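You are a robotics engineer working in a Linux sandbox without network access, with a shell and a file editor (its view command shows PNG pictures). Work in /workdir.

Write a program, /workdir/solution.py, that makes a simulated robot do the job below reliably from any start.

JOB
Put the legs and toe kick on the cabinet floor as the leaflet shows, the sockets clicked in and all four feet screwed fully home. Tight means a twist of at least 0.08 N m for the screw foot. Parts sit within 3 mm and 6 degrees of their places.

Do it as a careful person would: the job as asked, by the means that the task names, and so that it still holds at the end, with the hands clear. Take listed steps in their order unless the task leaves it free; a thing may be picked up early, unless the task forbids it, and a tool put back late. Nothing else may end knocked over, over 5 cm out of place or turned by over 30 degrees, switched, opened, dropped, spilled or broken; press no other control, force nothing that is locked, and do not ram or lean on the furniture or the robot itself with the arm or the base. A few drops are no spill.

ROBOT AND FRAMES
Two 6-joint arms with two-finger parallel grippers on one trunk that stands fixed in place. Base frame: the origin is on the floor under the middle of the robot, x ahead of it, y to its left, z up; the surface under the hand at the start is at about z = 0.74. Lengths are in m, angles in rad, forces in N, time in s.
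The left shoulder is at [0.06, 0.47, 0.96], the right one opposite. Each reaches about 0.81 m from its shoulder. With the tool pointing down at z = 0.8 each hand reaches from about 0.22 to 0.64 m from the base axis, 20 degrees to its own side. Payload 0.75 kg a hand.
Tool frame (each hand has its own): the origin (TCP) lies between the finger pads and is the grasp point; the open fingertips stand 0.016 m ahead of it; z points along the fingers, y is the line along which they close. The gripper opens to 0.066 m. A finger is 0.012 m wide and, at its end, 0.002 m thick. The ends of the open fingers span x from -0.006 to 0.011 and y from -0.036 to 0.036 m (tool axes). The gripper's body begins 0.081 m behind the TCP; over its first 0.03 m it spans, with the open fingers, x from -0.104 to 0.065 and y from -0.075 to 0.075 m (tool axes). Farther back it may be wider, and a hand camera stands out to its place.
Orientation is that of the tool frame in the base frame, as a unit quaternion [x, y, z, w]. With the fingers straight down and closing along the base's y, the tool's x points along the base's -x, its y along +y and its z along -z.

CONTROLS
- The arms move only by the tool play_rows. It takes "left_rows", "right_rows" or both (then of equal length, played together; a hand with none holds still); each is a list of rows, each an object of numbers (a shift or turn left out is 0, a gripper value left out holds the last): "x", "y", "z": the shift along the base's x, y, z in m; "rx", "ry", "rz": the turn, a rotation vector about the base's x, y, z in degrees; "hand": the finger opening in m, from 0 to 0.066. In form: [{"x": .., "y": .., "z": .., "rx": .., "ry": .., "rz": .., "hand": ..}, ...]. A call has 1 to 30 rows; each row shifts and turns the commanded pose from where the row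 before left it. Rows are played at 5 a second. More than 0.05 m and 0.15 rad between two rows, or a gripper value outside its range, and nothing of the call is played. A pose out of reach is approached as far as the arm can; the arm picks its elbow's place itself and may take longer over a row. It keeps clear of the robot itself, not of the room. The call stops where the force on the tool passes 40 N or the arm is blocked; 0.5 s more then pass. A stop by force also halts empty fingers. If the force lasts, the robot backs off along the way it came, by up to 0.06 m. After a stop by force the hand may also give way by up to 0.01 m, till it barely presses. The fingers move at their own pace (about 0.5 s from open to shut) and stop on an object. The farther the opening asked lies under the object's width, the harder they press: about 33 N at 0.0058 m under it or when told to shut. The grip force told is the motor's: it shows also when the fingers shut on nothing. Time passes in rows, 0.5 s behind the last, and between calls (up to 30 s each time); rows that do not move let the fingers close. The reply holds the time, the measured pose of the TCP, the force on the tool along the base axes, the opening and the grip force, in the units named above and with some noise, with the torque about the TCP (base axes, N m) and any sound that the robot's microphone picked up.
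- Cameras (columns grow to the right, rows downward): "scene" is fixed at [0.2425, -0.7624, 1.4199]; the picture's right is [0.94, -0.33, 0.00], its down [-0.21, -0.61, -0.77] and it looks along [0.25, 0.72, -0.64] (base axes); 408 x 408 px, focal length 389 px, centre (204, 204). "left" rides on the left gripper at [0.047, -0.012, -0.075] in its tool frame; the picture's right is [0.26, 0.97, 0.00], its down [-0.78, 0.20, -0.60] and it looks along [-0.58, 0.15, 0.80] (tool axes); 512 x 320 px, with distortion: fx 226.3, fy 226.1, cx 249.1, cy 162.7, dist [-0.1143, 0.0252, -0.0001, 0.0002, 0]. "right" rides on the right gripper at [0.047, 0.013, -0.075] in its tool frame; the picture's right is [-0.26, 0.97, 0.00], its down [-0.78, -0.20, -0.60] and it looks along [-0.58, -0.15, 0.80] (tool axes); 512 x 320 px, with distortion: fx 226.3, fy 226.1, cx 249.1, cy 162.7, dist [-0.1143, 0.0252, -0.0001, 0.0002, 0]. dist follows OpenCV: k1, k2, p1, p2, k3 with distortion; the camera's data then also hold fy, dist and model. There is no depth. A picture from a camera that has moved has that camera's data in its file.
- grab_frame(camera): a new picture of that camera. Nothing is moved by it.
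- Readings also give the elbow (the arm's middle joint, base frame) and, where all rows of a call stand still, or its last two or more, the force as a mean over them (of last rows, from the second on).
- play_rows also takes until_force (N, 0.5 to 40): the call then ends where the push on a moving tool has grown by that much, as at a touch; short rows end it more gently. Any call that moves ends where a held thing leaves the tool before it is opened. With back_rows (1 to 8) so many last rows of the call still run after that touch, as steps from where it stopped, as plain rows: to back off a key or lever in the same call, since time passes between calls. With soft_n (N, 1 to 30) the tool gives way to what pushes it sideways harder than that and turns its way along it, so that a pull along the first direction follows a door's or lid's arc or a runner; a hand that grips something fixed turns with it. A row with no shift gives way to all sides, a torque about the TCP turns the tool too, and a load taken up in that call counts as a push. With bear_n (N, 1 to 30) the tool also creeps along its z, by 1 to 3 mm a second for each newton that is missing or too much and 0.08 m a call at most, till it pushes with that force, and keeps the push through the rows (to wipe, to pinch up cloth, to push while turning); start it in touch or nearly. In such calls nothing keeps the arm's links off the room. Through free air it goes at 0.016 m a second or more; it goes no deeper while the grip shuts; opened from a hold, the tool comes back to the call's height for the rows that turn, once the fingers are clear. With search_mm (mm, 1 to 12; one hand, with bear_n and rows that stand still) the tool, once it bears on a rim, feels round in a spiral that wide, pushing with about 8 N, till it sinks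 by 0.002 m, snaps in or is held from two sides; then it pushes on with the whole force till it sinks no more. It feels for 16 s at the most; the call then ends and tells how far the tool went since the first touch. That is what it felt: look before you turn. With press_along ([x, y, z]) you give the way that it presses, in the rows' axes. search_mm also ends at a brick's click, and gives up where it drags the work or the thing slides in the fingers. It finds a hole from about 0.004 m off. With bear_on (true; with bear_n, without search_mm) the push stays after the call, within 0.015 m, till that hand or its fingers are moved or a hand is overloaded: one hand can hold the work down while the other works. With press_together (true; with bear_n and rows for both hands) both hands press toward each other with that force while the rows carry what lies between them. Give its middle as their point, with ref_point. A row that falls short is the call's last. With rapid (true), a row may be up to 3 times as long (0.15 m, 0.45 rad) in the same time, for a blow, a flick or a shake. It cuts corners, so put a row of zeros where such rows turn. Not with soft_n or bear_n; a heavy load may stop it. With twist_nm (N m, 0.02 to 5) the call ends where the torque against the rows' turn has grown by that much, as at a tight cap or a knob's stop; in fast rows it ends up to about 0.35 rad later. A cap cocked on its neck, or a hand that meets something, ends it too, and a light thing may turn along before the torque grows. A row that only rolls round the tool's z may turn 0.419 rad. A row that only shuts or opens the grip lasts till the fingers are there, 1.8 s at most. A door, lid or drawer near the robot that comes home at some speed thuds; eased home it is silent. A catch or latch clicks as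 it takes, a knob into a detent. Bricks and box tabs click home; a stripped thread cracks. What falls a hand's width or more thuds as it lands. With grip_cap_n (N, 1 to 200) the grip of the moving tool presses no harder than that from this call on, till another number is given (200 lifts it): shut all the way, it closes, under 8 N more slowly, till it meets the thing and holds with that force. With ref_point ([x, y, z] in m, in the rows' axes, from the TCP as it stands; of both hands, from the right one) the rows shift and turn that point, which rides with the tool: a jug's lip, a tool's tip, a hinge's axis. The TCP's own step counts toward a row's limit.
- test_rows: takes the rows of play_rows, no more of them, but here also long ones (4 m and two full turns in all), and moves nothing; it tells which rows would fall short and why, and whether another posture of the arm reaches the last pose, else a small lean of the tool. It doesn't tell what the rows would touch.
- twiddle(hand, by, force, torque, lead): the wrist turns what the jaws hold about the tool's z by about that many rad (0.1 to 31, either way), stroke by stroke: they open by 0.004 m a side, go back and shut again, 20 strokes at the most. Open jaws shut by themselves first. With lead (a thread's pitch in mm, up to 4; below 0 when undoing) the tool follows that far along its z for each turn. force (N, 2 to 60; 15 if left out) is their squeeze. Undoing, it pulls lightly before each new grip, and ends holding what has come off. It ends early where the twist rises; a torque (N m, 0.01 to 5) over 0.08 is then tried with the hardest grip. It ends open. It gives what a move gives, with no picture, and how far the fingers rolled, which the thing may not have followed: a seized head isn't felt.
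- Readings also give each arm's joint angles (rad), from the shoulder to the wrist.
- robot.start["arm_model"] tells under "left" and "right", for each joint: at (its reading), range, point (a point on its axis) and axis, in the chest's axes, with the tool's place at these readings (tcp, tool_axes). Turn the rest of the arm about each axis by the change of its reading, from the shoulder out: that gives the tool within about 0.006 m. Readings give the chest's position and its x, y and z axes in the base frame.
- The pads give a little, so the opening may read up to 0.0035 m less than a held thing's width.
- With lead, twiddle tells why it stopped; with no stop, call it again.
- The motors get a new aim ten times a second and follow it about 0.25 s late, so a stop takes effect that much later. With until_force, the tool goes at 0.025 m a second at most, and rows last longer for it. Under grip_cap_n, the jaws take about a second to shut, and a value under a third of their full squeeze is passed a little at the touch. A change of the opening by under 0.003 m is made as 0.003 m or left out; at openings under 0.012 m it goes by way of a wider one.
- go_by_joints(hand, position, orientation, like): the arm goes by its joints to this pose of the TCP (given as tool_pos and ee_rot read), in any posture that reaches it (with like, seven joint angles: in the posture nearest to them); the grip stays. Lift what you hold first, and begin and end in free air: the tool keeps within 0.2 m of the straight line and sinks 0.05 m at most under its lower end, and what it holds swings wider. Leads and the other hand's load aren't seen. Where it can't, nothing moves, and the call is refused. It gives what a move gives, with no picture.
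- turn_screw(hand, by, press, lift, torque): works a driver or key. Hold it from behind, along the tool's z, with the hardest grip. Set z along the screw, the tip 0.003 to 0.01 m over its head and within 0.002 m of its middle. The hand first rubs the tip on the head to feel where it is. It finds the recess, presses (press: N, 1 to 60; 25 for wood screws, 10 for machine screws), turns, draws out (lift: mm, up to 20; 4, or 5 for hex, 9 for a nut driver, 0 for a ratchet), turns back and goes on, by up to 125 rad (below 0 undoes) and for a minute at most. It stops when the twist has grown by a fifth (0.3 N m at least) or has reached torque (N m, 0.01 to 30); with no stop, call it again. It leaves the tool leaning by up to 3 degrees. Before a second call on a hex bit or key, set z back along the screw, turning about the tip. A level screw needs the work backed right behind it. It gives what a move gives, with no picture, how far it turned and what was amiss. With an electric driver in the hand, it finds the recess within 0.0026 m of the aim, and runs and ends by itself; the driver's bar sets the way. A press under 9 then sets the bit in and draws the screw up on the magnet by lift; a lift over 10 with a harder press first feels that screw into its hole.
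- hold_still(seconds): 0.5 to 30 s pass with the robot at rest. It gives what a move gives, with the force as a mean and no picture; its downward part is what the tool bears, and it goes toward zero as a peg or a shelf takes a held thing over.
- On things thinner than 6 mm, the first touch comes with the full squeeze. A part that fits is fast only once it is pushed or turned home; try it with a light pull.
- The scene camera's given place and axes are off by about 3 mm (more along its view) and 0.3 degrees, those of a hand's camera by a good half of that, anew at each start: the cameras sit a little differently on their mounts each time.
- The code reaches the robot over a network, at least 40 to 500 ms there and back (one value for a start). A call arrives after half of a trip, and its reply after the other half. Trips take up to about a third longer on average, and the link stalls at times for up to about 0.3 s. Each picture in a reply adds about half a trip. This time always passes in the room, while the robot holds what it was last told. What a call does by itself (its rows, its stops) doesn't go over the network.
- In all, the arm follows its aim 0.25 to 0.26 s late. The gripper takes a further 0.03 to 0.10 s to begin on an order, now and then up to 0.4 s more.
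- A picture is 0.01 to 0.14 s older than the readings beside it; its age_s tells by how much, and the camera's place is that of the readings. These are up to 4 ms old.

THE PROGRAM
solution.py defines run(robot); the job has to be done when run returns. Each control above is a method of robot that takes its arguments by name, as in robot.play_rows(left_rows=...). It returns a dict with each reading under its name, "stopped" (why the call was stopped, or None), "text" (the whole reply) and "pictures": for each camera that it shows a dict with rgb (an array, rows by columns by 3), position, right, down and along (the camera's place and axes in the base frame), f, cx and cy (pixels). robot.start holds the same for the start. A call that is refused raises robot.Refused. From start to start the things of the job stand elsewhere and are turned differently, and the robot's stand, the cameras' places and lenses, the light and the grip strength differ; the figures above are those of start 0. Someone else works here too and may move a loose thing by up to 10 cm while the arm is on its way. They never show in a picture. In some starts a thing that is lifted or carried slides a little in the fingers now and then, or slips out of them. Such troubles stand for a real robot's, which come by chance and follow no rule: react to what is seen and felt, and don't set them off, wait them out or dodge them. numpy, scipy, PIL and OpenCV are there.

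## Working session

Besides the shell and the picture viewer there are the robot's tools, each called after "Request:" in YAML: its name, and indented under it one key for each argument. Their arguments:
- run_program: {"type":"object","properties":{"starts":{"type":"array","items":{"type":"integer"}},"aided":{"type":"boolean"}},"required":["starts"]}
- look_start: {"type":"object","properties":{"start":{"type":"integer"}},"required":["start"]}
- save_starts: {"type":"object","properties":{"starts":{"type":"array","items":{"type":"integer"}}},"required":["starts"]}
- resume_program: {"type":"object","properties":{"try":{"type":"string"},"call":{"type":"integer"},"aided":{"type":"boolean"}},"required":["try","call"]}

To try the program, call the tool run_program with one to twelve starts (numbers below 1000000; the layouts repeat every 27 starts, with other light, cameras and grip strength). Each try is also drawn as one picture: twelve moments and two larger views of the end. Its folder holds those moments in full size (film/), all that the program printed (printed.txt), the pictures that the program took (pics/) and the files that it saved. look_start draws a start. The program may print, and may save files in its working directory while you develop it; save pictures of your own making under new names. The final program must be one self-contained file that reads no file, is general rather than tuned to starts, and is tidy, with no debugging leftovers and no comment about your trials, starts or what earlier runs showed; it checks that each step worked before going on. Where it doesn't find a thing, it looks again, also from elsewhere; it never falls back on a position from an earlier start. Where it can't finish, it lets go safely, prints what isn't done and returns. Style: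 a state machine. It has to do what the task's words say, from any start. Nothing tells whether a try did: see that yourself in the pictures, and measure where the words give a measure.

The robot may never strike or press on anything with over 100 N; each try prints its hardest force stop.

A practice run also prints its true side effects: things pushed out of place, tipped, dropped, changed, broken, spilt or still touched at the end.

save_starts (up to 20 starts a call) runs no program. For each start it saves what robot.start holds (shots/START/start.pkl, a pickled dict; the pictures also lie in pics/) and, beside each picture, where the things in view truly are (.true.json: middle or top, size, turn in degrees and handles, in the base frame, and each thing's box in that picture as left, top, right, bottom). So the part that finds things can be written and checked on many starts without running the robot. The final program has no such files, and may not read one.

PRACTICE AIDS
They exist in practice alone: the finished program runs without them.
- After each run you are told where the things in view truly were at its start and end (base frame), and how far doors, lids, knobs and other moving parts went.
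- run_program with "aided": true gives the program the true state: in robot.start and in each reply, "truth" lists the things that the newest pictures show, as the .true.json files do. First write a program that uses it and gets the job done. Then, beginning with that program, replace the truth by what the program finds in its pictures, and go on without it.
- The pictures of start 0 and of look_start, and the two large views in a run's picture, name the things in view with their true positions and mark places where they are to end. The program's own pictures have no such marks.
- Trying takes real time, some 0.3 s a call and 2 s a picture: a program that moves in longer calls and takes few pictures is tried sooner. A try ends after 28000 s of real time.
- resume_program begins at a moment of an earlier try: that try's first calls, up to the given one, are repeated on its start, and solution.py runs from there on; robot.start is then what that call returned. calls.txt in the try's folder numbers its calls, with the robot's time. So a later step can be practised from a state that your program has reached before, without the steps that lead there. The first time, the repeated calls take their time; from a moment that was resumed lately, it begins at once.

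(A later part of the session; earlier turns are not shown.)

```bash
cd /workdir && cat src/20_shapes* && cat src/55_finders*
```

```text
# ---------------------------------------------------------------- shapes

class Cylinder:
    def __init__(self, radius, low, high, x=0.0, y=0.0):
        self.radius, self.half = radius, (high - low) / 2
        self.middle = np.array([x, y, (low + high) / 2])
        levels = np.linspace(-self.half, self.half, 2 + int(self.half / 0.008))
        self.skin = np.vstack([self.middle + circle(16) * radius + z * UP for z in levels])

    def shifted(self, shift):
        x, y, z = self.middle + shift
        return Cylinder(self.radius, z - self.half, z + self.half, x, y)

    def distance(self, points):
        d = points - self.middle
        return box_distance(np.stack([length(d[..., :2]) - self.radius, abs(d[..., 2]) - self.half], -1))

    def crossed(self, eye, rays):
        """Which of the rays from the eye meet the solid."""
        eye = eye - self.middle
        square = (rays[:, :2] ** 2).sum(1) + 1e-18
        nearest = -(rays[:, :2] @ eye[:2]) / square
        room = nearest ** 2 - (eye[:2] @ eye[:2] - self.radius ** 2) / square
        chord = np.sqrt(np.maximum(room, 0))
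        caps = (np.array([[-self.half], [self.half]]) - eye[2]) / (rays[:, 2] + 1e-12)
        return np.maximum(nearest - chord, caps.min(0)) < np.minimum(nearest + chord, caps.max(0))

    def edges(self, eye):
        """Points of the silhouette, their tangents and directions that lead out of the solid."""
        eye, around, found = eye - self.middle, circle(48), []
        for sign in (-1, 1):
            rim = around * self.radius + sign * self.half * UP
            keep = (around @ eye > self.radius) != (sign * eye[2] > self.half)
            found.append((rim[keep], np.cross(UP, around[keep]), around[keep] + sign * UP))
        if length(eye[:2]) > 1.05 * self.radius:
            levels = np.arange(0.002 - self.half, self.half - 0.001, 0.003)[:, None]
            for sign in (-1, 1):
                out = rot_z(sign * np.arccos(self.radius / length(eye[:2]))) @ unit(eye * [1, 1, 0])
                side = out * self.radius + levels * UP
                found.append((side, 0 * side + UP, 0 * side + out))
        points, tangents, outward = map(np.vstack, zip(*found))
        return points + self.middle, tangents, outward


class Box:
    def __init__(self, low, high):
        self.middle, self.half = np.add(low, high) / 2, np.subtract(high, low) / 2
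        self.skin = self.middle + lattice(*[np.linspace(-h, h, 2 + int(h / 0.01)) for h in self.half])

    def distance(self, points):
        return box_distance(abs(points - self.middle) - self.half)

    def crossed(self, eye, rays):
        walls = (np.array([-self.half, self.half])[:, None] + self.middle - eye) / (rays + 1e-12)
        return walls.min(0).max(1) < walls.max(0).min(1)

    def edges(self, eye, faces=(1,)):
        """The edges of which the eye sees so many faces: 1 for the silhouette, 2 for the creases."""
        eye, axes, found = eye - self.middle, np.eye(3), []
        for along, first, second in product(range(3), (-1, 1), (-1, 1)):
            i, j = (along + 1) % 3, (along + 2) % 3
            if sum([first * eye[i] > self.half[i], second * eye[j] > self.half[j]]) in faces:
                out = first * axes[i] + second * axes[j]
                steps = np.arange(0.003 - self.half[along], self.half[along] - 0.002, 0.004)[:, None]
                edge = out * self.half + steps * axes[along]
                found.append((edge, 0 * edge + axes[along], 0 * edge + out))
        points, tangents, outward = map(np.vstack, zip(*found))
        return points + self.middle, tangents, outward


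def box_distance(beyond):
    """Signed distance, from how far a point lies beyond each pair of faces."""
    return length(np.maximum(beyond, 0)) + np.minimum(beyond.max(-1), 0)


def across(eye, points, tangents, outward):
    """For edge points, the outward direction square to both the edge and the line of sight."""
    normals = unit(np.cross(tangents, points - eye))
    return np.where((normals * outward).sum(1, keepdims=True) < 0, -normals, normals)


class Shape:
    """A union of boxes and upright cylinders, with its origin at the bottom."""

    def __init__(self, name, pieces, grip_width=0.0, ribs=0.0):
        self.name, self.pieces, self.grip_width = name, pieces, grip_width
        self.ribs = ribs   # how far the true outline strays from that of the pieces
        self.skin = np.vstack([piece.skin for piece in pieces])
        self.height = self.skin[:, 2].max()
        self.radius = length(self.skin[:, :2]).max()

    def distance(self, points):
        return np.min([piece.distance(points) for piece in self.pieces], 0)

    def covers(self, eye, points):
        return np.any([piece.crossed(eye, points - eye) for piece in self.pieces], 0)

    def outline(self, eye):
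        """The silhouette as seen from the eye: points and outward normals."""
        points, tangents, outward = map(np.vstack, zip(*[piece.edges(eye) for piece in self.pieces]))
        normals = across(eye, points, tangents, outward)
        free = ~self.covers(eye, points + 0.0007 * normals)
        return points[free], normals[free]


HOLES = np.array([[-0.11, -0.05, 0], [0.11, -0.05, 0], [-0.11, 0.08, 0], [0.11, 0.08, 0]])
FLOOR_HALF = np.array([0.152, 0.12, 0.0])
FLOOR_THICKNESS = 0.018
HOLE_RADIUS = 0.0146


class FloorShape(Shape):
    """The floor, told by the edges of its top face and of the black pieces on it; its FRONT edge lies toward -y."""

    def __init__(self, black=()):
        super().__init__("cabinet floor", [Box(-FLOOR_HALF, FLOOR_HALF + FLOOR_THICKNESS * UP)])
        self.black = black and Shape("fittings", black)
        points, outward = [], []
        for sign in (-1, 1):
            for side, out in ((lattice(np.arange(-0.146, 0.147, 0.004), [sign * FLOOR_HALF[1]], [0]), [0, sign, 0]),
                              (lattice([sign * FLOOR_HALF[0]], np.arange(-0.114, 0.115, 0.004), [0]), [sign, 0, 0])):
                points.append(side)
                outward.append(0 * side + out)
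        for hole in HOLES:
            points.append(hole + HOLE_RADIUS * circle(32))
            outward.append(-circle(32))
        self.rim, self.outward = np.vstack(points) + FLOOR_THICKNESS * UP, np.vstack(outward)

    def outline(self, eye):
        """Points and normals that lead from light to dark."""
        normals = across(eye, self.rim, np.cross(UP, self.outward), self.outward)
        if not self.black:
            return self.rim, normals
        free = ~self.black.covers(eye, self.rim + 0.003 * normals) & ~self.black.covers(eye, self.rim)
        points, outward = self.black.outline(eye)
        return np.vstack([self.rim[free], points]), np.vstack([normals[free], -outward])


class Part(Shape):
    """A small round part: (radius, low, high) steps along its axis, and a bore in its top.

    falls are the tilts in degrees at which it comes to rest when it is knocked over.
    """

    def __init__(self, name, steps, bore, grip_height, ribs=0.0, falls=()):
        super().__init__(name, [Cylinder(*step) for step in steps], 2 * steps[-1][0], ribs)
        self.bore, self.grip_height, self.head = bore, grip_height, self.pieces[-1].middle
        self.rests = [Pose(-np.r_[(R @ self.head)[:2], (self.skin @ R[2]).min()], R)
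                      for R in map(rot_y, np.radians([0, *falls]))]

    def outline(self, eye):
        points, normals = super().outline(eye)
        if self.bore and eye[2] > self.height:
            rim = self.bore * circle(32) + self.height * UP
            points = np.vstack([points, rim])
            normals = np.vstack([normals, across(eye, rim, np.cross(UP, circle(32)), circle(32))])
        return points, normals


class Ends(Shape):
    """A round part, told by the rim of that flat end which faces the eye."""

    def ring(self, eye, share):
        end, z = (self.pieces[-1], self.height) if eye[2] > self.height / 2 else (self.pieces[0], 0)
        return share * end.radius * circle(32) + z * UP

    def outline(self, eye):
        return self.ring(eye, 1), across(eye, self.ring(eye, 1), np.cross(UP, circle(32)), circle(32))

    def face(self, eye):
        return np.vstack([self.ring(eye, share) for share in (0.2, 0.4, 0.6, 0.8)])


class Board(Shape):
    """The toe kick's board alone, told by all of its edges."""

    def outline(self, eye):
        edges = self.pieces[0].edges(eye, faces=(1, 2))
        free = ~RINGS.covers(eye, edges[0])
        return edges[0][free], across(eye, *edges)[free]


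class Rings(Shape):
    """The toe kick's rings alone, as far as they are clear of the board."""

    def outline(self, eye):
        points, normals = super().outline(eye)
        free = (points[:, 1] > 0.02) & ((eye[1] > 0) | ~BOARD.covers(eye, points + 0.001 * normals))
        return points[free], normals[free]


class Taper:
    """The hull between two sets of corners; it only serves as something that moves."""

    def __init__(self, first, second):
        self.skin = np.linspace(first, second, 7).reshape(-1, 3)


def fingers(opening):
    """Blade and knuckle of both fingers, in the tool frame."""
    def section(half_width, inner, outer, z, sign):
        return lattice([-half_width, 0, half_width], sign * (opening / 2 + np.array([inner, outer])), [z])

    return [Taper(section(*first, sign), section(*second, sign)) for sign in (-1, 1) for first, second in (
        ((0.0065, 0.0005, 0.0027, 0.0172), (0.021, 0.002, 0.021, -0.045)),
        ((0.027, 0.002, 0.024, -0.046), (0.027, 0.002, 0.024, -0.08)))]


@lru_cache
def hand_shape(opening):
    return Shape("hand", fingers(opening) + [
        Box([-0.025, -0.075, -0.1], [0.025, 0.075, -0.078]), Box([0.03, -0.035, -0.095], [0.065, 0.035, -0.072]),
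        Box([-0.104, -0.025, -0.14], [-0.03, 0.025, -0.095]), Box([-0.04, -0.029, -0.23], [0.04, 0.029, -0.1])])


class Thing:
    """A shape at a pose."""

    def __init__(self, shape, pose):
        self.shape, self.pose = shape, pose

    @property
    def skin(self):
        return self.pose @ self.shape.skin

    def distance(self, points):
        return self.shape.distance(self.pose.inverse @ points)


RING_OFFSET, RING_LOW, RING_HIGH = 0.0365, 0.044, 0.058

FLOOR = FloorShape()
SOCKET = Part("socket", [(0.014, 0, 0.010), (0.028, 0.010, 0.015), (0.020, 0.015, 0.041)], 0.0165, 0.040)
LEG = Part("leg", [(0.016, 0, 0.085)], 0.0125, 0.070)
FOOT = Part("foot", [(0.011, 0, 0.018), (0.0224, 0.018, 0.034)], 0, 0.033, ribs=0.0013, falls=(54, 90, 180))
FOOT_ENDS = Ends("ends", [Cylinder(0.0105, 0, 0.018), Cylinder(0.021, 0.018, 0.034)])
PARTS = (SOCKET, LEG, FOOT)
BOARD = Board("board", [Box([-0.152, -0.006, 0], [0.152, 0.006, 0.082])])
RINGS = Rings("ring", [Cylinder(0.0215, RING_LOW, RING_HIGH, x, RING_OFFSET) for x in HOLES[:2, 0]], 0.043)
KICK = Shape("toe kick", BOARD.pieces + RINGS.pieces, 0.012)
RACK = Shape("rack", [Box([0, -0.16, 0], [0.09, 0.16, 0.03])])   # room left to the toe kick's rack, behind the floor

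# Where each kind of part ends up, over its hole in the floor's frame, and how deep it goes in.
SEAT_HEIGHT = {SOCKET: 0.008, LEG: 0.023, FOOT: 0.099}
SEAT_DEPTH = {SOCKET: 0.010, LEG: 0.026, FOOT: 0.009}
THREAD_LENGTH, THREAD_TURN = 0.009, 6 * np.pi
KICK_SEAT = Pose([0, HOLES[0, 1] - RING_OFFSET, FLOOR_THICKNESS])
KICK_RISE = SEAT_HEIGHT[LEG] + LEG.height - FLOOR_THICKNESS - RING_LOW   # where its rings leave the legs
RING_MOUTHS = np.array([[x, RING_OFFSET, RING_LOW] for x in HOLES[:2, 0]])


def likeness(shape, colour):
    """How much each pixel looks like that shape's material, from 0 to 1."""
    green = colour[..., 1] + 0.01
    red, blue = colour[..., 0] / green, colour[..., 2] / green
    if shape is KICK:
        return ramp(red, 1.16, 1.24) * ramp(-blue, -0.95, -0.89) * ramp(-green, -1.5, -1.3)
    if shape is FOOT:
        grey = ramp(0.25 * red + 0.75 * blue, 1.02, 1.055) * ramp(-red, -1.3, -1.2)
        return grey * ramp(green, 0.42, 0.52) * ramp(-green, -1.75, -1.5)
    return ramp(-green, -0.68, -0.52)


def contrast(shape, colour):
    """An image that falls where the shape's outline is crossed outward."""
    if shape in (BOARD, FOOT_ENDS):
        return colour * [1, 1, 1.5]
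    if shape is RINGS:
        return colour @ [-2.16, 0, 3]
    if shape is FOOT:
        return 4 * (colour @ [-0.25, -0.45, 1]) / np.sqrt(np.maximum(colour[..., 1], 0.3))
    return -colour.mean(-1)


def sights_of(shape, views, others=()):
    return [(shape, view, view.hiding(contrast(shape, view.colour), others)) for view in views]


def part_scores(shape, views, others, spots):
    """For each spot, how well the pictures show the part standing there."""
    inside = np.vstack([piece.middle + circle(8) * (piece.radius - 0.003) + z * UP for piece in shape.pieces
                        if piece.radius > 0.015 for z in np.array([-1, 1]) * (piece.half - 0.002)])
    widest = max(shape.pieces, key=lambda piece: piece.radius)
    levels = widest.middle + np.linspace(-0.8, 0.8, 3)[:, None] * widest.half * UP
    images = [view.hiding(likeness(shape, view.colour), others) for view in views]
    middle = seen_at(views, images, spots + widest.middle)
    likely, scores, weights = spots[middle > 0.4], [], []
    for view, image in zip(views, images):
        aside = unit(np.cross(UP, likely - view.pose.p))[:, None] * (widest.radius + 0.005)
        outside = np.concatenate([levels + aside, levels - aside], 1)
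        within, beyond = (sample(image, view.pixels(likely[:, None] + probes)).T for probes in (inside, outside))
        scores.append(mean_seen(within, len(inside) * 0.6) ** 2 - 0.7 * mean_seen(beyond, 2))
        weights.append(1 / length(likely - view.pose.p) ** 2)
    result = np.zeros(len(spots))
    weights = np.where(np.isnan(scores), 0, weights)
    result[middle > 0.4] = np.nansum(weights * scores, 0) / (weights.sum(0) + 1)
    return result


def fit_part(shape, guess, views, others=(), spread=(0.005, 0.005, 0.001), reaches=(5, 3, 2)):
    return Fit(sights_of(shape, views, others), guess, FREE_TWISTS[:3], spread, reaches)


def spot_parts(shape, views, others, spots, count, least=0.45):
    """Up to count parts of one kind that stand at any of these spots."""
    scores, found = part_scores(shape, views, others, spots), []
    while len(found) < count and scores.max() > least:
        best = spots[scores.argmax()]
        fit = fit_part(shape, Pose(best), views, others)
        if fit.share > 0.38:
            found.append(Thing(shape, fit.pose))
        scores[length(spots - best) < 0.035] = 0
    return found


def foot_at_rest(spot, view, others):
    """The pose of a foot at a spot, seen from close by: it stands, lies on its side or is upside down."""
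    sights = sights_of(FOOT, [view], others) + sights_of(FOOT_ENDS, [view], others)
    twists, options = FREE_TWISTS[[0, 1, 2, 5]], []
    for rest in FOOT.rests:
        for turn in TURNS[::3] if on_its_side(rest) else [0]:
            pose = Fit(sights[:1], upright(*spot, turn) @ rest, twists, (0.006, 0.006, 0.001, 0.4), (10, 6, 4, 2, 2)).pose
            pose = Fit(sights, pose, twists, (0.002, 0.002, 0.001, 0.2), (4, 3, 2)).pose
            outline, end = (Fit([sight], pose, twists[:3], [0.0005] * 3, (3, 2)).share for sight in sights)
            face = sample(view.colour[..., 1], view.pixels(pose @ FOOT_ENDS.face(pose.inverse @ view.pose.p)))
            options.append((outline + 0.5 * end - 4 * np.nanstd(face) / np.nanmean(face), pose))
    return max(options, key=lambda option: option[0])[1]


def kick_sights(views, others=()):
    return sights_of(BOARD, views, others) + sights_of(RINGS, views, others)


def fit_kick(guesses, views, others=()):
    """The toe kick as it rests on the table; only a fallen one may be at any lean."""
    sights, twists = kick_sights(views, others), LEVEL_TWISTS if stands(guesses[0]) else FREE_TWISTS
    return best_fit(Fit(sights, guess, twists, twists @ np.repeat([0.01, 0.05], 3), reaches)
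                    for guess, reaches in product(guesses, WIDE_AND_NARROW))


def fit_raised_kick(guesses, views):
    """The toe kick over the floor, in the hand or on the legs."""
    sights, spread = kick_sights(views), (0.004, 0.004, 0.004, 0.03, 0.03, 0.02)
    return best_fit(Fit(sights, guess, FREE_TWISTS, spread, (8, 5, 3, 2, 2)) for guess in guesses)


def ring_rise(mouth, views):
    """How far above its place a white ring of the toe kick is seen on its black leg; NaN if it is not there."""
    rises, depth, scores, weights = np.arange(-0.006, KICK_RISE, 0.0005), RING_HIGH - RING_LOW, [], []
    probes = (0.0215, -0.003), (0.0215, 0.003), (0.0195, depth), (0.016, depth + 0.003)
    for view in views:
        image, toward = view.hiding(ramp(view.colour[..., 2], 0.5, 1.6)), unit((view.pose.p - mouth) * [1, 1, 0])
        facing = np.array([rot_z(angle) @ toward for angle in np.linspace(-0.8, 0.8, 9)])[:, None]
        under, low, top, above = (sample(image, view.pixels(mouth + radius * facing + (z + rises[:, None]) * UP))
                                  for radius, z in probes)
        scores.append(np.nan_to_num(mean_seen(np.maximum(low - under, 0) + np.maximum(top - above, 0), 5)) / 2)
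        weights.append(scores[-1].max() ** 2 / length(view.pose.p - mouth) ** 2 + 1e-9)
    score = np.average(scores, 0, weights)
    return np.average(rises, weights=np.maximum(score - 0.8 * score.max(), 0)) if score.max() > 0.1 else np.nan


def spot_hung_kick(seat, views):
    """The pose of the toe kick if it is on the legs, all the way down or not."""
    first, second = (ring_rise(mouth, views) for mouth in seat @ RING_MOUTHS)
    if np.isnan(first + second):
        return None
    slant = (first - second) / length(RING_MOUTHS[1] - RING_MOUTHS[0])
    fit = fit_raised_kick([seat @ Pose((first + second) / 2 * UP, rot_y(slant))], views)
    return fit.pose if fit.share > 0.5 else None


def kick_miss(seat, pose):
    """How far the toe kick is seen from its seat; its lean counts too, and its height is the least sure."""
    middle = RING_MOUTHS.mean(0)
    return max(length((pose @ middle - seat @ middle) * [1, 1, 0.5]), 0.04 * pose.lean)


def spot_board(views, images, roll):
    """Rough pose of a long brown board that rests on the table, rolled by this angle from upright."""
    def strip(y, weight, surround, local):
        beyond = (abs(local - [0, y, 0]) - BOARD.pieces[0].half)[:, :2].max(1)
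        return np.select([beyond < 0, beyond < 0.016], [weight, surround]) / (beyond < 0).sum()

    rest, layers = Pose(0.006 * abs(np.sin(roll)) * UP, rot_x(roll)), []
    for height, *weights in ((0.02, 1, 0), (0.076, 1, -0.2), (0.1, -0.5, 0)):
        _, y, z = rest @ (height * UP)
        layers.append((from_above(views, images, z) ** 2, partial(strip, y, *weights)))
    return best_match(layers) @ rest


def spot_kick(views, others=()):
    """The pose of the toe kick: standing, leaning on its rings or on its face, or somewhere between.

    The board looks the same four ways round; the rings tell which of them it is.
    """
    images, best = [view.hiding(likeness(KICK, view.colour), others) for view in views], (0.85, None)
    rings, middle = sights_of(RINGS, views, others), BOARD.pieces[0].middle
    for roll in np.radians([0, -41, 90, -65, 20]):
        board = spot_board(views, images, roll)
        for R in (np.eye(3), rot_x(np.pi), rot_y(np.pi), rot_z(np.pi)):
            guess = board @ Pose(middle - R @ middle, R)
            if guess.lean > 2:
                continue
            if roll:   # a fallen one may also lie with an edge on something
                guess = fit_kick([guess, over(guess, 0.012)], views, others).pose
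            fit = fit_kick([guess], views, others)
            if fit.share > 0.55 and fit.count > 150:
                score = fit.share + Fit(rings, fit.pose, FREE_TWISTS[:3], [0.002] * 3, (5, 3, 2)).share
                best = max(best, (score, fit.pose), key=lambda option: option[0])
        if best[0] > 1.2:
            break
    return best[1]


def fit_carried(view, carried):
    """Where a part sits between the pads, in the tool frame; it may have slid or turned there."""
    x, y, z = view.tool.R.T
    sights = sights_of(carried.shape, [view])
    axis, best = carried.pose.R[:, 2], None
    centred = Pose(carried.pose.p * [1, 0, 1], matrix_of(np.cross(axis, axis * [1, 0, 1])) @ carried.pose.R)
    for slide, turn in product((0, 0.006, 0.012, -0.006), (0, 0.15, -0.15, 0.3, -0.3)):
        guess = view.tool @ Pose([0, 0, slide], rot_y(turn)) @ centred
        twists = np.array([[*along, 0, 0, 0] for along in (x, y, z)]
                          + [[*np.cross(about, guess.p - view.tool.p), *about] for about in (x, y)])
        fit = Fit(sights, guess, twists, (0.002, 0.001, 0.002, 0.01, 0.03), (10, 6, 4, 2, 2))
        if best is None or fit.share > best.share + 0.05:
            best = fit
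        if best.share > 0.75:
            break
    return view.tool.inverse @ best.pose if best.share > 0.35 else None
```

```bash
cd /workdir && cat src/60_plan*
```

```text
# ---------------------------------------------------------------- planning

HOVER = 0.055          # how high the hand stands over a grasp to look at it
EASY_REACH = 0.555     # from the shoulder, for work with the fingers straight down
LEAST_GAP = 0.006
OVER_PARTS = TABLE + 0.125   # an empty hand at this height clears any standing part, known or not
KICK_OPENING = 0.036
STRAINED = 10.0        # the effort of a stretched arm, which is a last resort


class Scene:
    """What is known to be where."""

    def __init__(self):
        self.table = self.rack = self.floor = self.kick = None
        self.loose = []
        self.placed = set()       # (part, hole) that are in their place
        self.turned = [0.0] * 4   # how far each foot has been screwed
        self.tight = set()        # holes whose foot is tight
        self.kick_hung = self.kick_down = False   # it is on the legs; it was seen to be all the way down

    def seat(self, part, hole):
        """Where a part sits over a hole, in the floor's frame."""
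        sunk = THREAD_LENGTH * min(self.turned[hole] / THREAD_TURN, 1) if part is FOOT else 0
        return Pose(HOLES[hole] + (SEAT_HEIGHT[part] - sunk) * UP)

    def mounted(self, part, hole):
        return Thing(part, self.floor.pose @ self.seat(part, hole))

    def built(self, but_hole=None):
        """All that is on the floor already."""
        parts = [self.mounted(part, hole) for part, hole in product(PARTS, range(4))
                 if (part, hole) in self.placed and hole != but_hole]
        return parts + [Thing(KICK, self.floor.pose @ KICK_SEAT)] * self.kick_hung

    def movable(self, but=None):
        return [thing for thing in self.loose + [self.kick] if thing is not None and thing is not but]

    def things(self, but=None, but_hole=None):
        return [self.floor] + self.built(but_hole) + self.movable(but)

    def within_table(self, points):
        """How far points are from the table's edges."""
        return -self.table.distance(points)

    def supports(self, spots):
        """Where things can stand: those spots that lie over the floor or the table, at the height of these."""
        on_floor = (abs(self.floor.pose.inverse @ spots) < FLOOR_HALF)[:, :2].all(1)
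        return np.c_[spots[:, :2], TABLE + FLOOR_THICKNESS * on_floor][on_floor | (self.within_table(spots) > 0)]

    def open_holes(self, part):
        return [hole for hole in range(4) if (part, hole) not in self.placed]


def gap(points, things):
    """The least distance from these points to the table and the things."""
    points = points.reshape(-1, 3)
    least, points = points[:, 2].min() - TABLE, points[points[:, 2] < TABLE + 0.17]
    for thing in things:
        near = points[length(points[:, :2] - thing.pose.p[:2]) < thing.shape.radius + 0.04]
        least = min(least, thing.distance(near).min(initial=0.04))
    return least


def backed(tool, distance):
    return tool @ Pose([0, 0, -distance])


def over(tool, height=HOVER):
    return tool.shifted(height * UP)


def lookout(tool):
    """Where the hand stands back from a grasp, so that its camera sees the spot past the fingers."""
    excess = max(np.pi - tool.lean - np.radians(50), 0)
    return backed(Pose(tool.p, matrix_of(excess * unit(np.cross(UP, tool.R[:, 2]))) @ tool.R), HOVER + 0.06 * excess)


def reach_to(arm, points):
    return length((points - arm.chain.shoulder.p)[..., :2])


def effort(arm, tool, opening, things):
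    """How awkward it is to come to a tool pose from above; inf if impossible."""
    q = arm.chain.joints(tool, ELBOW_LEAST)
    if q is None or q[1] > SHOULDER_MOST or q[4] < WRIST_LEAST:
        return np.inf
    poses = [tool, over(tool, HOVER / 2), over(tool, 0.07), lookout(tool)]
    if any(arm.chain.joints(pose) is None for pose in poses[2:]):
        return np.inf
    room = gap(np.array([pose @ hand_shape(opening).skin for pose in poses]), things)
    if room < LEAST_GAP:
        return np.inf
    strain = 5 * max(0.95 - q[2], 0) + STRAINED * (q[2] < ELBOW_STRETCHED)
    return strain + 0.3 * abs(q[3]) + 0.1 * abs(q[5]) + 100 * max(0.018 - room, 0)


def part_grasp(part, tilt=0.0, short=0.0):
    """A tool pose in the part's frame, the fingers tilted from its axis about their closing line.

    Stopping short, to take the part's top with the very tips, gains a little reach.
    """
    grasp = Pose(part.grip_height * UP, rot_y(-tilt) @ DOWN)
    return backed(Pose((part.height - 0.008) * UP, grasp.R), short) if short else grasp


def best_turn(arm, place, grasp, things, facing=None):
    """(effort, tool pose) for the best turn of a grasp about a round part's axis.

    facing is the side on which the camera is best placed.
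    """
    away, options = place.p - arm.chain.shoulder.p, []
    for turn in TURNS + np.arctan2(away[1], away[0]) - (place @ grasp).yaw:
        tool = place @ Pose([0, 0, 0], rot_z(turn)) @ grasp
        cost = effort(arm, tool, OPEN, things)
        options.append((cost + (0 if facing is None else 1 - facing @ tool.R[:, 0]), tool))
    return min(options, key=lambda option: option[0])


def part_picks(arms, thing, things):
    """Ways to take a standing part, as (arm, tool pose), the steepest first."""
    strained = []
    for short, tilt in product((0, 0.01, 0.013, 0.016), np.radians([0, 15, 25, 35, 45, 51, 55, 59, 62, 65])):
        for arm in sorted(arms, key=lambda arm: reach_to(arm, thing.pose.p)):
            cost, tool = best_turn(arm, thing.pose, part_grasp(thing.shape, tilt, short), things)
            if cost < STRAINED and short < 0.012:
                yield arm, tool
            elif cost < np.inf:
                strained.append((cost % STRAINED + 200 * short, arm, tool))
    yield from (option[1:] for option in sorted(strained, key=lambda option: option[0]))


def fallen_picks(arms, thing, things):
    """(effort, arm, tool pose) for taking a fallen foot across its head, near its centre of weight."""
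    axis, picks = thing.pose.R[:, 2], []
    turns = np.arctan2(axis[1], axis[0]) + TURNS[::12 if on_its_side(thing.pose) else 2]
    for arm, turn, tilt, short in product(arms, turns, np.radians(np.arange(-45, 56, 5)), (0.008, 0.016)):
        tool = backed(Pose(thing.pose @ (0.022 * UP), rot_z(turn) @ rot_y(-tilt) @ DOWN), short)
        if (cost := effort(arm, tool, OPEN, things) + 200 * short) < np.inf:
            picks.append((cost, arm, tool))
    return picks


def raisings(arms, thing, things):
    """(arm, tool pose to pick, the same at a spot to set down) that bring a fallen foot toward standing, the best first."""
    picks, axis = fallen_picks(arms, thing, things), thing.pose.R[:, 2]
    for rest in thing.shape.rests:
        options = []
        for (cost, arm, tool), sign in product(picks, (-1, 1)):
            closing = sign * tool.R[:, 1]
            grasp = rest @ Pose(thing.pose.p, np.c_[np.cross(closing, axis), closing, axis]).inverse @ tool
            if rest.lean < thing.pose.lean + 0.1 and (grasp @ hand_shape(OPEN).skin)[:, 2].min() > 1.5 * LEAST_GAP:
                options.append((cost + (np.pi - grasp.lean) ** 2, arm, tool, grasp))
        yield from (option[1:] for option in sorted(options, key=lambda option: option[0])[:4])


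def resting_places(scene, things):
    """Spots on the table or the floor where a small part can stand with room around it."""
    spots = lattice(np.arange(0.24, 0.59, 0.01), np.arange(-0.51, 0.52, 0.01), [TABLE])
    spots = spots[scene.within_table(spots) > 0.045]
    local = scene.floor.pose.inverse @ spots
    beyond = (abs(local) - FLOOR_HALF)[:, :2].max(1)
    on_floor = (beyond < -0.025) & (length(local[:, None] - HOLES).min(1) > 0.042)
    spots[on_floor, 2] += FLOOR_THICKNESS
    spots = spots[on_floor | (beyond > 0.045)]
    for thing in things + [scene.rack]:
        if thing is not scene.floor:
            spots = spots[np.min([thing.distance(spots + z * UP) for z in (0.002, 0.03)], 0) > 0.045]
    return spots


def plan_rest(scene, arm, thing, grasp, taker, toward, keep_out=()):
    """Where an arm should stand a part so that the taker can grasp it from straight above."""
    things = scene.things(but=thing)
    spots = resting_places(scene, things + list(keep_out))
    spots = spots[(reach_to(taker, spots) < EASY_REACH) & (reach_to(arm, spots) < EASY_REACH + 0.2 * np.sin(
        np.arccos(abs(grasp.R[2, 2]))))]
    strain = sum(4 * abs(reach_to(a, spots) - 0.5) for a in {arm, taker})
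    for spot in spots[np.argsort(length(spots - toward) + strain)][:80:2]:
        cost, tool = best_turn(arm, Pose(spot), grasp, things)
        if cost < 1.5 and best_turn(taker, Pose(spot), part_grasp(thing.shape), things)[0] < 1.5:
            return tool
    return None


def plan_move(scene, arms, thing, taker=None, toward=None, keep_out=()):
    """(arm, tool pose to pick, tool pose to set down) that bring a part within the taker's easy reach."""
    things = scene.things(but=thing)
    picks = ((arm, pick, thing.pose.inverse @ pick) for arm, pick in islice(part_picks(arms, thing, things), 4))
    for arm, pick, grasp in picks if stands(thing.pose) else raisings(arms, thing, things):
        rest = plan_rest(scene, arm, thing, grasp, taker or arm, thing.pose.p if toward is None else toward, keep_out)
        if rest is not None:
            return arm, pick, rest
    return None


def in_the_way(scene, arms, thing):
    """The loose things that keep the hands from a part, and the room that a hand needs there."""
    for _, tool in part_picks(arms, thing, [scene.floor] + scene.built()):
        hands = [Thing(hand_shape(OPEN), pose) for pose in (tool, over(tool), lookout(tool))]
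        points = np.array([hand.skin for hand in hands])
        room = Thing(Shape("room", [Box(points.min((0, 1)), points.max((0, 1)))]), Pose([0, 0, 0]))
        return [other for other in scene.movable(but=thing) if gap(points, [other]) < LEAST_GAP], [room]
    return [], []


def worst_reach(arms, floor):
    return np.min([reach_to(arm, floor @ HOLES) for arm in arms], 0).max()


def floor_way(start, goal):
    """Poses of the floor on its way to a goal: first slid, then turned."""
    way = start.way_to(goal)
    slides = np.linspace(0, 1, 2 + int(length(way[:3]) / 0.01))[1:]
    turns = np.linspace(0, 1, 2 + int(length(way[3:]) / 0.05))[1:]
    return [start.nudged(way * np.repeat([a, b], 3)) for a, b in [(a, 0) for a in slides] + [(1, b) for b in turns]]


def plan_floor(scene, arms):
    """(way, things that block it) to a pose of the floor where all of its holes are in easy reach."""
    start, options = scene.floor.pose, []
    for x, y, lean, yaw in product(np.arange(0.35, 0.42, 0.005), np.arange(-0.08, 0.081, 0.01),
                                   np.radians([-10, -5, 0, 5, 10]), (-np.pi / 2, np.pi / 2)):
        goal = upright(x, y, yaw=yaw + lean)
        reach, turn = worst_reach(arms, goal), abs(wrap(goal.yaw - start.yaw))
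        if reach < EASY_REACH - 0.005 and scene.within_table(goal @ HOLES).min() > 0.025:
            cost = 40 * max(reach - 0.53, 0) + 2 * length(goal.p - start.p) + turn + abs(lean) + (yaw > 0)
            options.append((cost, goal))
    standing = [thing for thing in scene.movable() if thing.pose.p[2] < TABLE + 0.009] + [scene.rack]
    needed = [min(scene.floor.distance(thing.skin).min() - 0.002, 0.02) for thing in standing]
    best = (np.inf, None, None)
    for cost, goal in sorted(options, key=lambda option: option[0]):
        if cost >= best[0]:
            break
        way = floor_way(start, goal)
        blockers = [thing for thing, least in zip(standing, needed)
                    if FLOOR.distance(np.array([pose.inverse @ thing.skin for pose in way])).min() < least]
        if scene.rack not in blockers and cost + 0.6 * len(blockers) < best[0]:
            best = (cost + 0.6 * len(blockers), way, blockers)
    return best[1:]


def plan_handle(scene, arms, way):
    """(arm, hole, grasp in the floor's frame) of a socket by which the floor can be led along a way."""
    options = []
    for arm, hole, turn in product(arms, range(4), TURNS):
        if (SOCKET, hole) in scene.placed:
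            grasp = scene.seat(SOCKET, hole) @ Pose([0, 0, 0], rot_z(turn)) @ part_grasp(SOCKET)
            costs = [effort(arm, scene.floor.pose @ grasp, OPEN, scene.things(but_hole=hole))]
            costs += [effort(arm, pose @ grasp, OPEN, scene.movable()) for pose in way[::-3]]
            if max(costs) < np.inf:
                rolls = [arm.chain.solve(pose @ grasp)[5] for pose in [scene.floor.pose] + way]
                if abs(np.diff(rolls)).max() < 1:
                    options.append((max(costs) + 1 - unit(HOLES[hole]) @ grasp.R[:, 0], arm, hole, grasp))
    return min(options, key=lambda option: option[0])[1:] if options else None


def kick_grasp(along, tilt, flip=0.0, lean=0.0):
    """A tool pose on the board's top edge: tilted in the board's plane, leaning out of it.

    A leaning hand goes deeper, since the edge comes down as the board turns in line with the fingers.
    """
    height = (KICK.height - 0.012) * (1 + np.cos(lean)) / 2
    return Pose([along, 0, height], rot_x(lean) @ rot_y(-tilt) @ rot_z(flip) @ DOWN)


def ring_grasp(ring, slope, spin, flip):
    """A tool pose across one of the rings, sloping from its axis away from the board."""
    return Pose(RINGS.pieces[ring].middle, rot_z(spin) @ rot_x(-slope) @ rot_z(np.pi / 2 + flip) @ DOWN)


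def by_ring(grasp):
    return grasp.p[1] > RING_OFFSET / 2


def kick_opening(grasp):
    """On the board it is narrow, to stay clear of the rings, but wider for a hand that leans."""
    return OPEN if by_ring(grasp) else round(KICK_OPENING + 0.03 * abs(grasp.R[1, 2]), 3)


def kick_effort(arm, pose, grasp, things):
    tool = pose @ grasp
    body = tool @ np.vstack([piece.skin for piece in hand_shape(KICK_OPENING).pieces[4:]])
    if arm.chain.joints(tool) is None or gap(body, [Thing(KICK, pose)]) < LEAST_GAP:
        return np.inf
    return effort(arm, tool, kick_opening(grasp), things + [Thing(BOARD if by_ring(grasp) else RINGS, pose)])


def hanging_grasps(scene, arms):
    """(effort, arm, grasp) for the balanced grasps by which the toe kick can be lowered over the legs."""
    seat, things = scene.floor.pose @ KICK_SEAT, scene.things(but=scene.kick)
    options = [(kick_effort(arm, seat, grasp, things) + abs(tilt), arm, grasp) for arm in arms
               for tilt, flip in product(np.radians(np.arange(-40, 41, 10)), (0, np.pi))
               for grasp in [kick_grasp(0, tilt, flip)]]
    return sorted([option for option in options if option[0] < np.inf], key=lambda option: option[0])


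def plan_hanging(scene, grasps, pose):
    """The best of these (effort, arm, grasp) that also takes the toe kick from a pose."""
    things = scene.things(but=scene.kick)
    options = [(cost + kick_effort(arm, pose, grasp, things), arm, grasp) for cost, arm, grasp in grasps]
    return min([option for option in options if option[0] < 3], key=lambda option: option[0], default=None)


def kick_picks(scene, arms, alongs, leans):
    """(effort, arm, grasp, grasp once the board has come in line with the fingers), the best first."""
    picks, things = [], scene.things(but=scene.kick)
    for arm, along, tilt, flip, lean in product(arms, both_ways(alongs), np.radians(np.arange(-60, 61, 10)),
                                                (0, np.pi), np.radians(both_ways(leans))):
        grasp = kick_grasp(along, tilt, flip, lean)
        cost = kick_effort(arm, scene.kick.pose, grasp, things) + 12 * abs(along) + abs(tilt) + 12 * lean ** 2
        if cost < np.inf:
            picks.append((cost, arm, grasp, kick_grasp(along, tilt, flip) if abs(lean) > 0.1 else grasp))
    return sorted(picks, key=lambda pick: pick[0])


def ring_picks(scene, arms):
    """The same for taking the toe kick by one of its rings, where its top edge cannot be had."""
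    picks, things = [], scene.things(but=scene.kick)
    for arm, ring, slope, spin, flip in product(arms, (0, 1), np.radians([30, 45, 60]),
                                                np.radians(both_ways([0, 15, 30])), (0, np.pi)):
        grasp = ring_grasp(ring, slope, spin, flip)
        cost = kick_effort(arm, scene.kick.pose, grasp, things) + abs(spin) + slope
        if cost < np.inf:
            picks.append((cost, arm, grasp, grasp))
    return sorted(picks, key=lambda pick: pick[0])


def plan_kick_slide(scene, picks):
    """(effort, arm, grasp, grasp once shut, way) that draws the toe kick lengthwise, by its end, to an arm's side.

    The way's last pose lies so much nearer that the hand can stand the board upright there.
    """
    fixed = [scene.floor] + scene.built()
    for cost, arm, grasp, held in picks:
        outward, shoulder = unit(grasp.p * [1, 0, 0]), scene.kick.pose.inverse @ arm.chain.shoulder.p
        way = [scene.kick.pose @ Pose(outward * step) for step in np.arange(0, shoulder @ outward - 0.19, 0.01)]
        if len(way) < 4 or any(kick_effort(arm, pose, grasp, fixed) == np.inf for pose in way[::-3]):
            continue
        for nearer in np.arange(0, 0.1, 0.01):
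            rest = way[-1] @ Pose([0, np.sign(shoulder[1]) * nearer, 0])
            if nearer and gap(over(rest, 0.02) @ KICK.skin, fixed + [scene.rack]) < LEAST_GAP:
                break
            if scene.within_table(rest @ KICK.skin).min() > 0.02 and (
                    held is grasp or kick_effort(arm, rest, held, fixed) < STRAINED):
                return cost + 1, arm, grasp, held, way + [rest]
    return None


def plan_kick_move(scene, arms, picks, keep_out):
    """(arm, grasp, grasp once shut, resting pose, things in the way) to carry the toe kick into easy reach."""
    kick, fixed, options = scene.kick, [scene.floor] + scene.built(), []
    grasps = hanging_grasps(scene, arms)
    for x, y, yaw in product(np.arange(0.28, 0.6, 0.015), np.arange(-0.45, 0.46, 0.03), TURNS):
        pose = upright(x, y, yaw=yaw)
        ends = pose @ KICK.skin[[0, len(KICK.pieces[0].skin) - 1]]
        reach = min(reach_to(arm, pose.p) for arm in arms)
        if scene.within_table(ends).min() > 0.03 and ends[:, 0].max() < 0.64 and reach < 0.66:
            options.append((3 * length(pose.p - kick.pose.p) + 0.4 * abs(wrap(yaw - kick.pose.yaw))
                            + 8 * max(reach - 0.55, 0), pose))
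    best = (np.inf,)
    for cost, pose in sorted(options, key=lambda option: option[0]):
        if cost >= best[0]:
            break
        skin = pose @ KICK.skin
        if min(thing.distance(skin).min() for thing in [scene.floor, scene.rack, *keep_out]) < 0.016:
            continue
        blockers = [thing for thing in scene.loose if thing.distance(skin).min() < 0.02]
        others = fixed + [thing for thing in scene.loose if thing not in blockers]
        cost += 1.5 * len(blockers)
        if cost >= best[0] or min(thing.distance(skin).min() for thing in fixed) < 0.016:
            continue
        setting = [(extra - picks[0][0] + kick_effort(arm, pose, held, others), arm, grasp, held)
                   for extra, arm, grasp, held in picks[:4]]
        extra, arm, grasp, held = min(setting, key=lambda option: option[0])
        if cost + extra < best[0]:
            cost += extra + min([more + kick_effort(taker, pose, final, others) for more, taker, final in grasps],
                                default=0)
            if cost < best[0]:
                best = (cost, arm, grasp, held, pose, blockers)
    return best[1:] or None


def watching_posts(scene, arm):
    """Two tool poses, on the arm's own side of the floor, from which its camera sees the front legs."""
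    middle, posts = scene.floor.pose @ HOLES[:2].mean(0) + [0, 0.05 * arm.side, 0], []
    for bearing in np.radians([65, 115]):
        away = np.array([np.cos(bearing), arm.side * np.sin(bearing), 0])
        place = middle * [1, 1, 0] + 0.23 * away + 0.98 * UP
        posts.append(Pose(place, rot_z(np.arctan2(-away[1], -away[0])) @ rot_y(-0.6) @ DOWN))
    return posts


def route(arm, goal, things, margin):
    """Joint paths (up, across, down) that take the hand and its load to a goal, as low as is clear."""
    start, chain, body = arm.pose, arm.chain, arm.body

    def raised(pose, z):
        inward = unit((chain.shoulder.p - pose.p) * [1, 1, 0])
        for pull in np.arange(0, 0.15, 0.005):
            higher = pose.shifted(max(z - pose.p[2], 0) * UP + pull * inward)
            if chain.joints(higher, ELBOW_ON_THE_WAY) is not None:
                return higher
        return pose

    def room(path):
        return gap(np.array([chain.pose(q) @ body for q in path]), things)

    def shaft(low, high):
        shares = np.linspace(0, 1, 2 + int(length(high.p - low.p) / 0.02))
        return [chain.solve(low.nudged(low.way_to(high) * share)) for share in shares]

    best = (-np.inf, None)
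    for z in np.arange(min(start.p[2], goal.p[2]) if arm.carried else OVER_PARTS, 1.07, 0.012):
        up, down = shaft(start, raised(start, z)), shaft(goal, raised(goal, z))[::-1]
        level = list(np.linspace(up[-1], down[0], 2 + int(abs(down[0] - up[-1]).max() / 0.05)))
        spare = min(room(level) - margin, room(up) - min(margin, room(up[:1]) - 0.003),
                    room(down) - min(margin, room(down[-1:]) - 0.003))
        best = max(best, (spare, up[1:] + up[-1:] * 2 + level[1:] + level[-1:] * 2 + down[1:]), key=lambda b: b[0])
        if spare >= 0:
            break
    if best[0] < LEAST_GAP - margin:
        raise Trouble(f"the {arm.name} hand has no clear way")
    return best[1]
```

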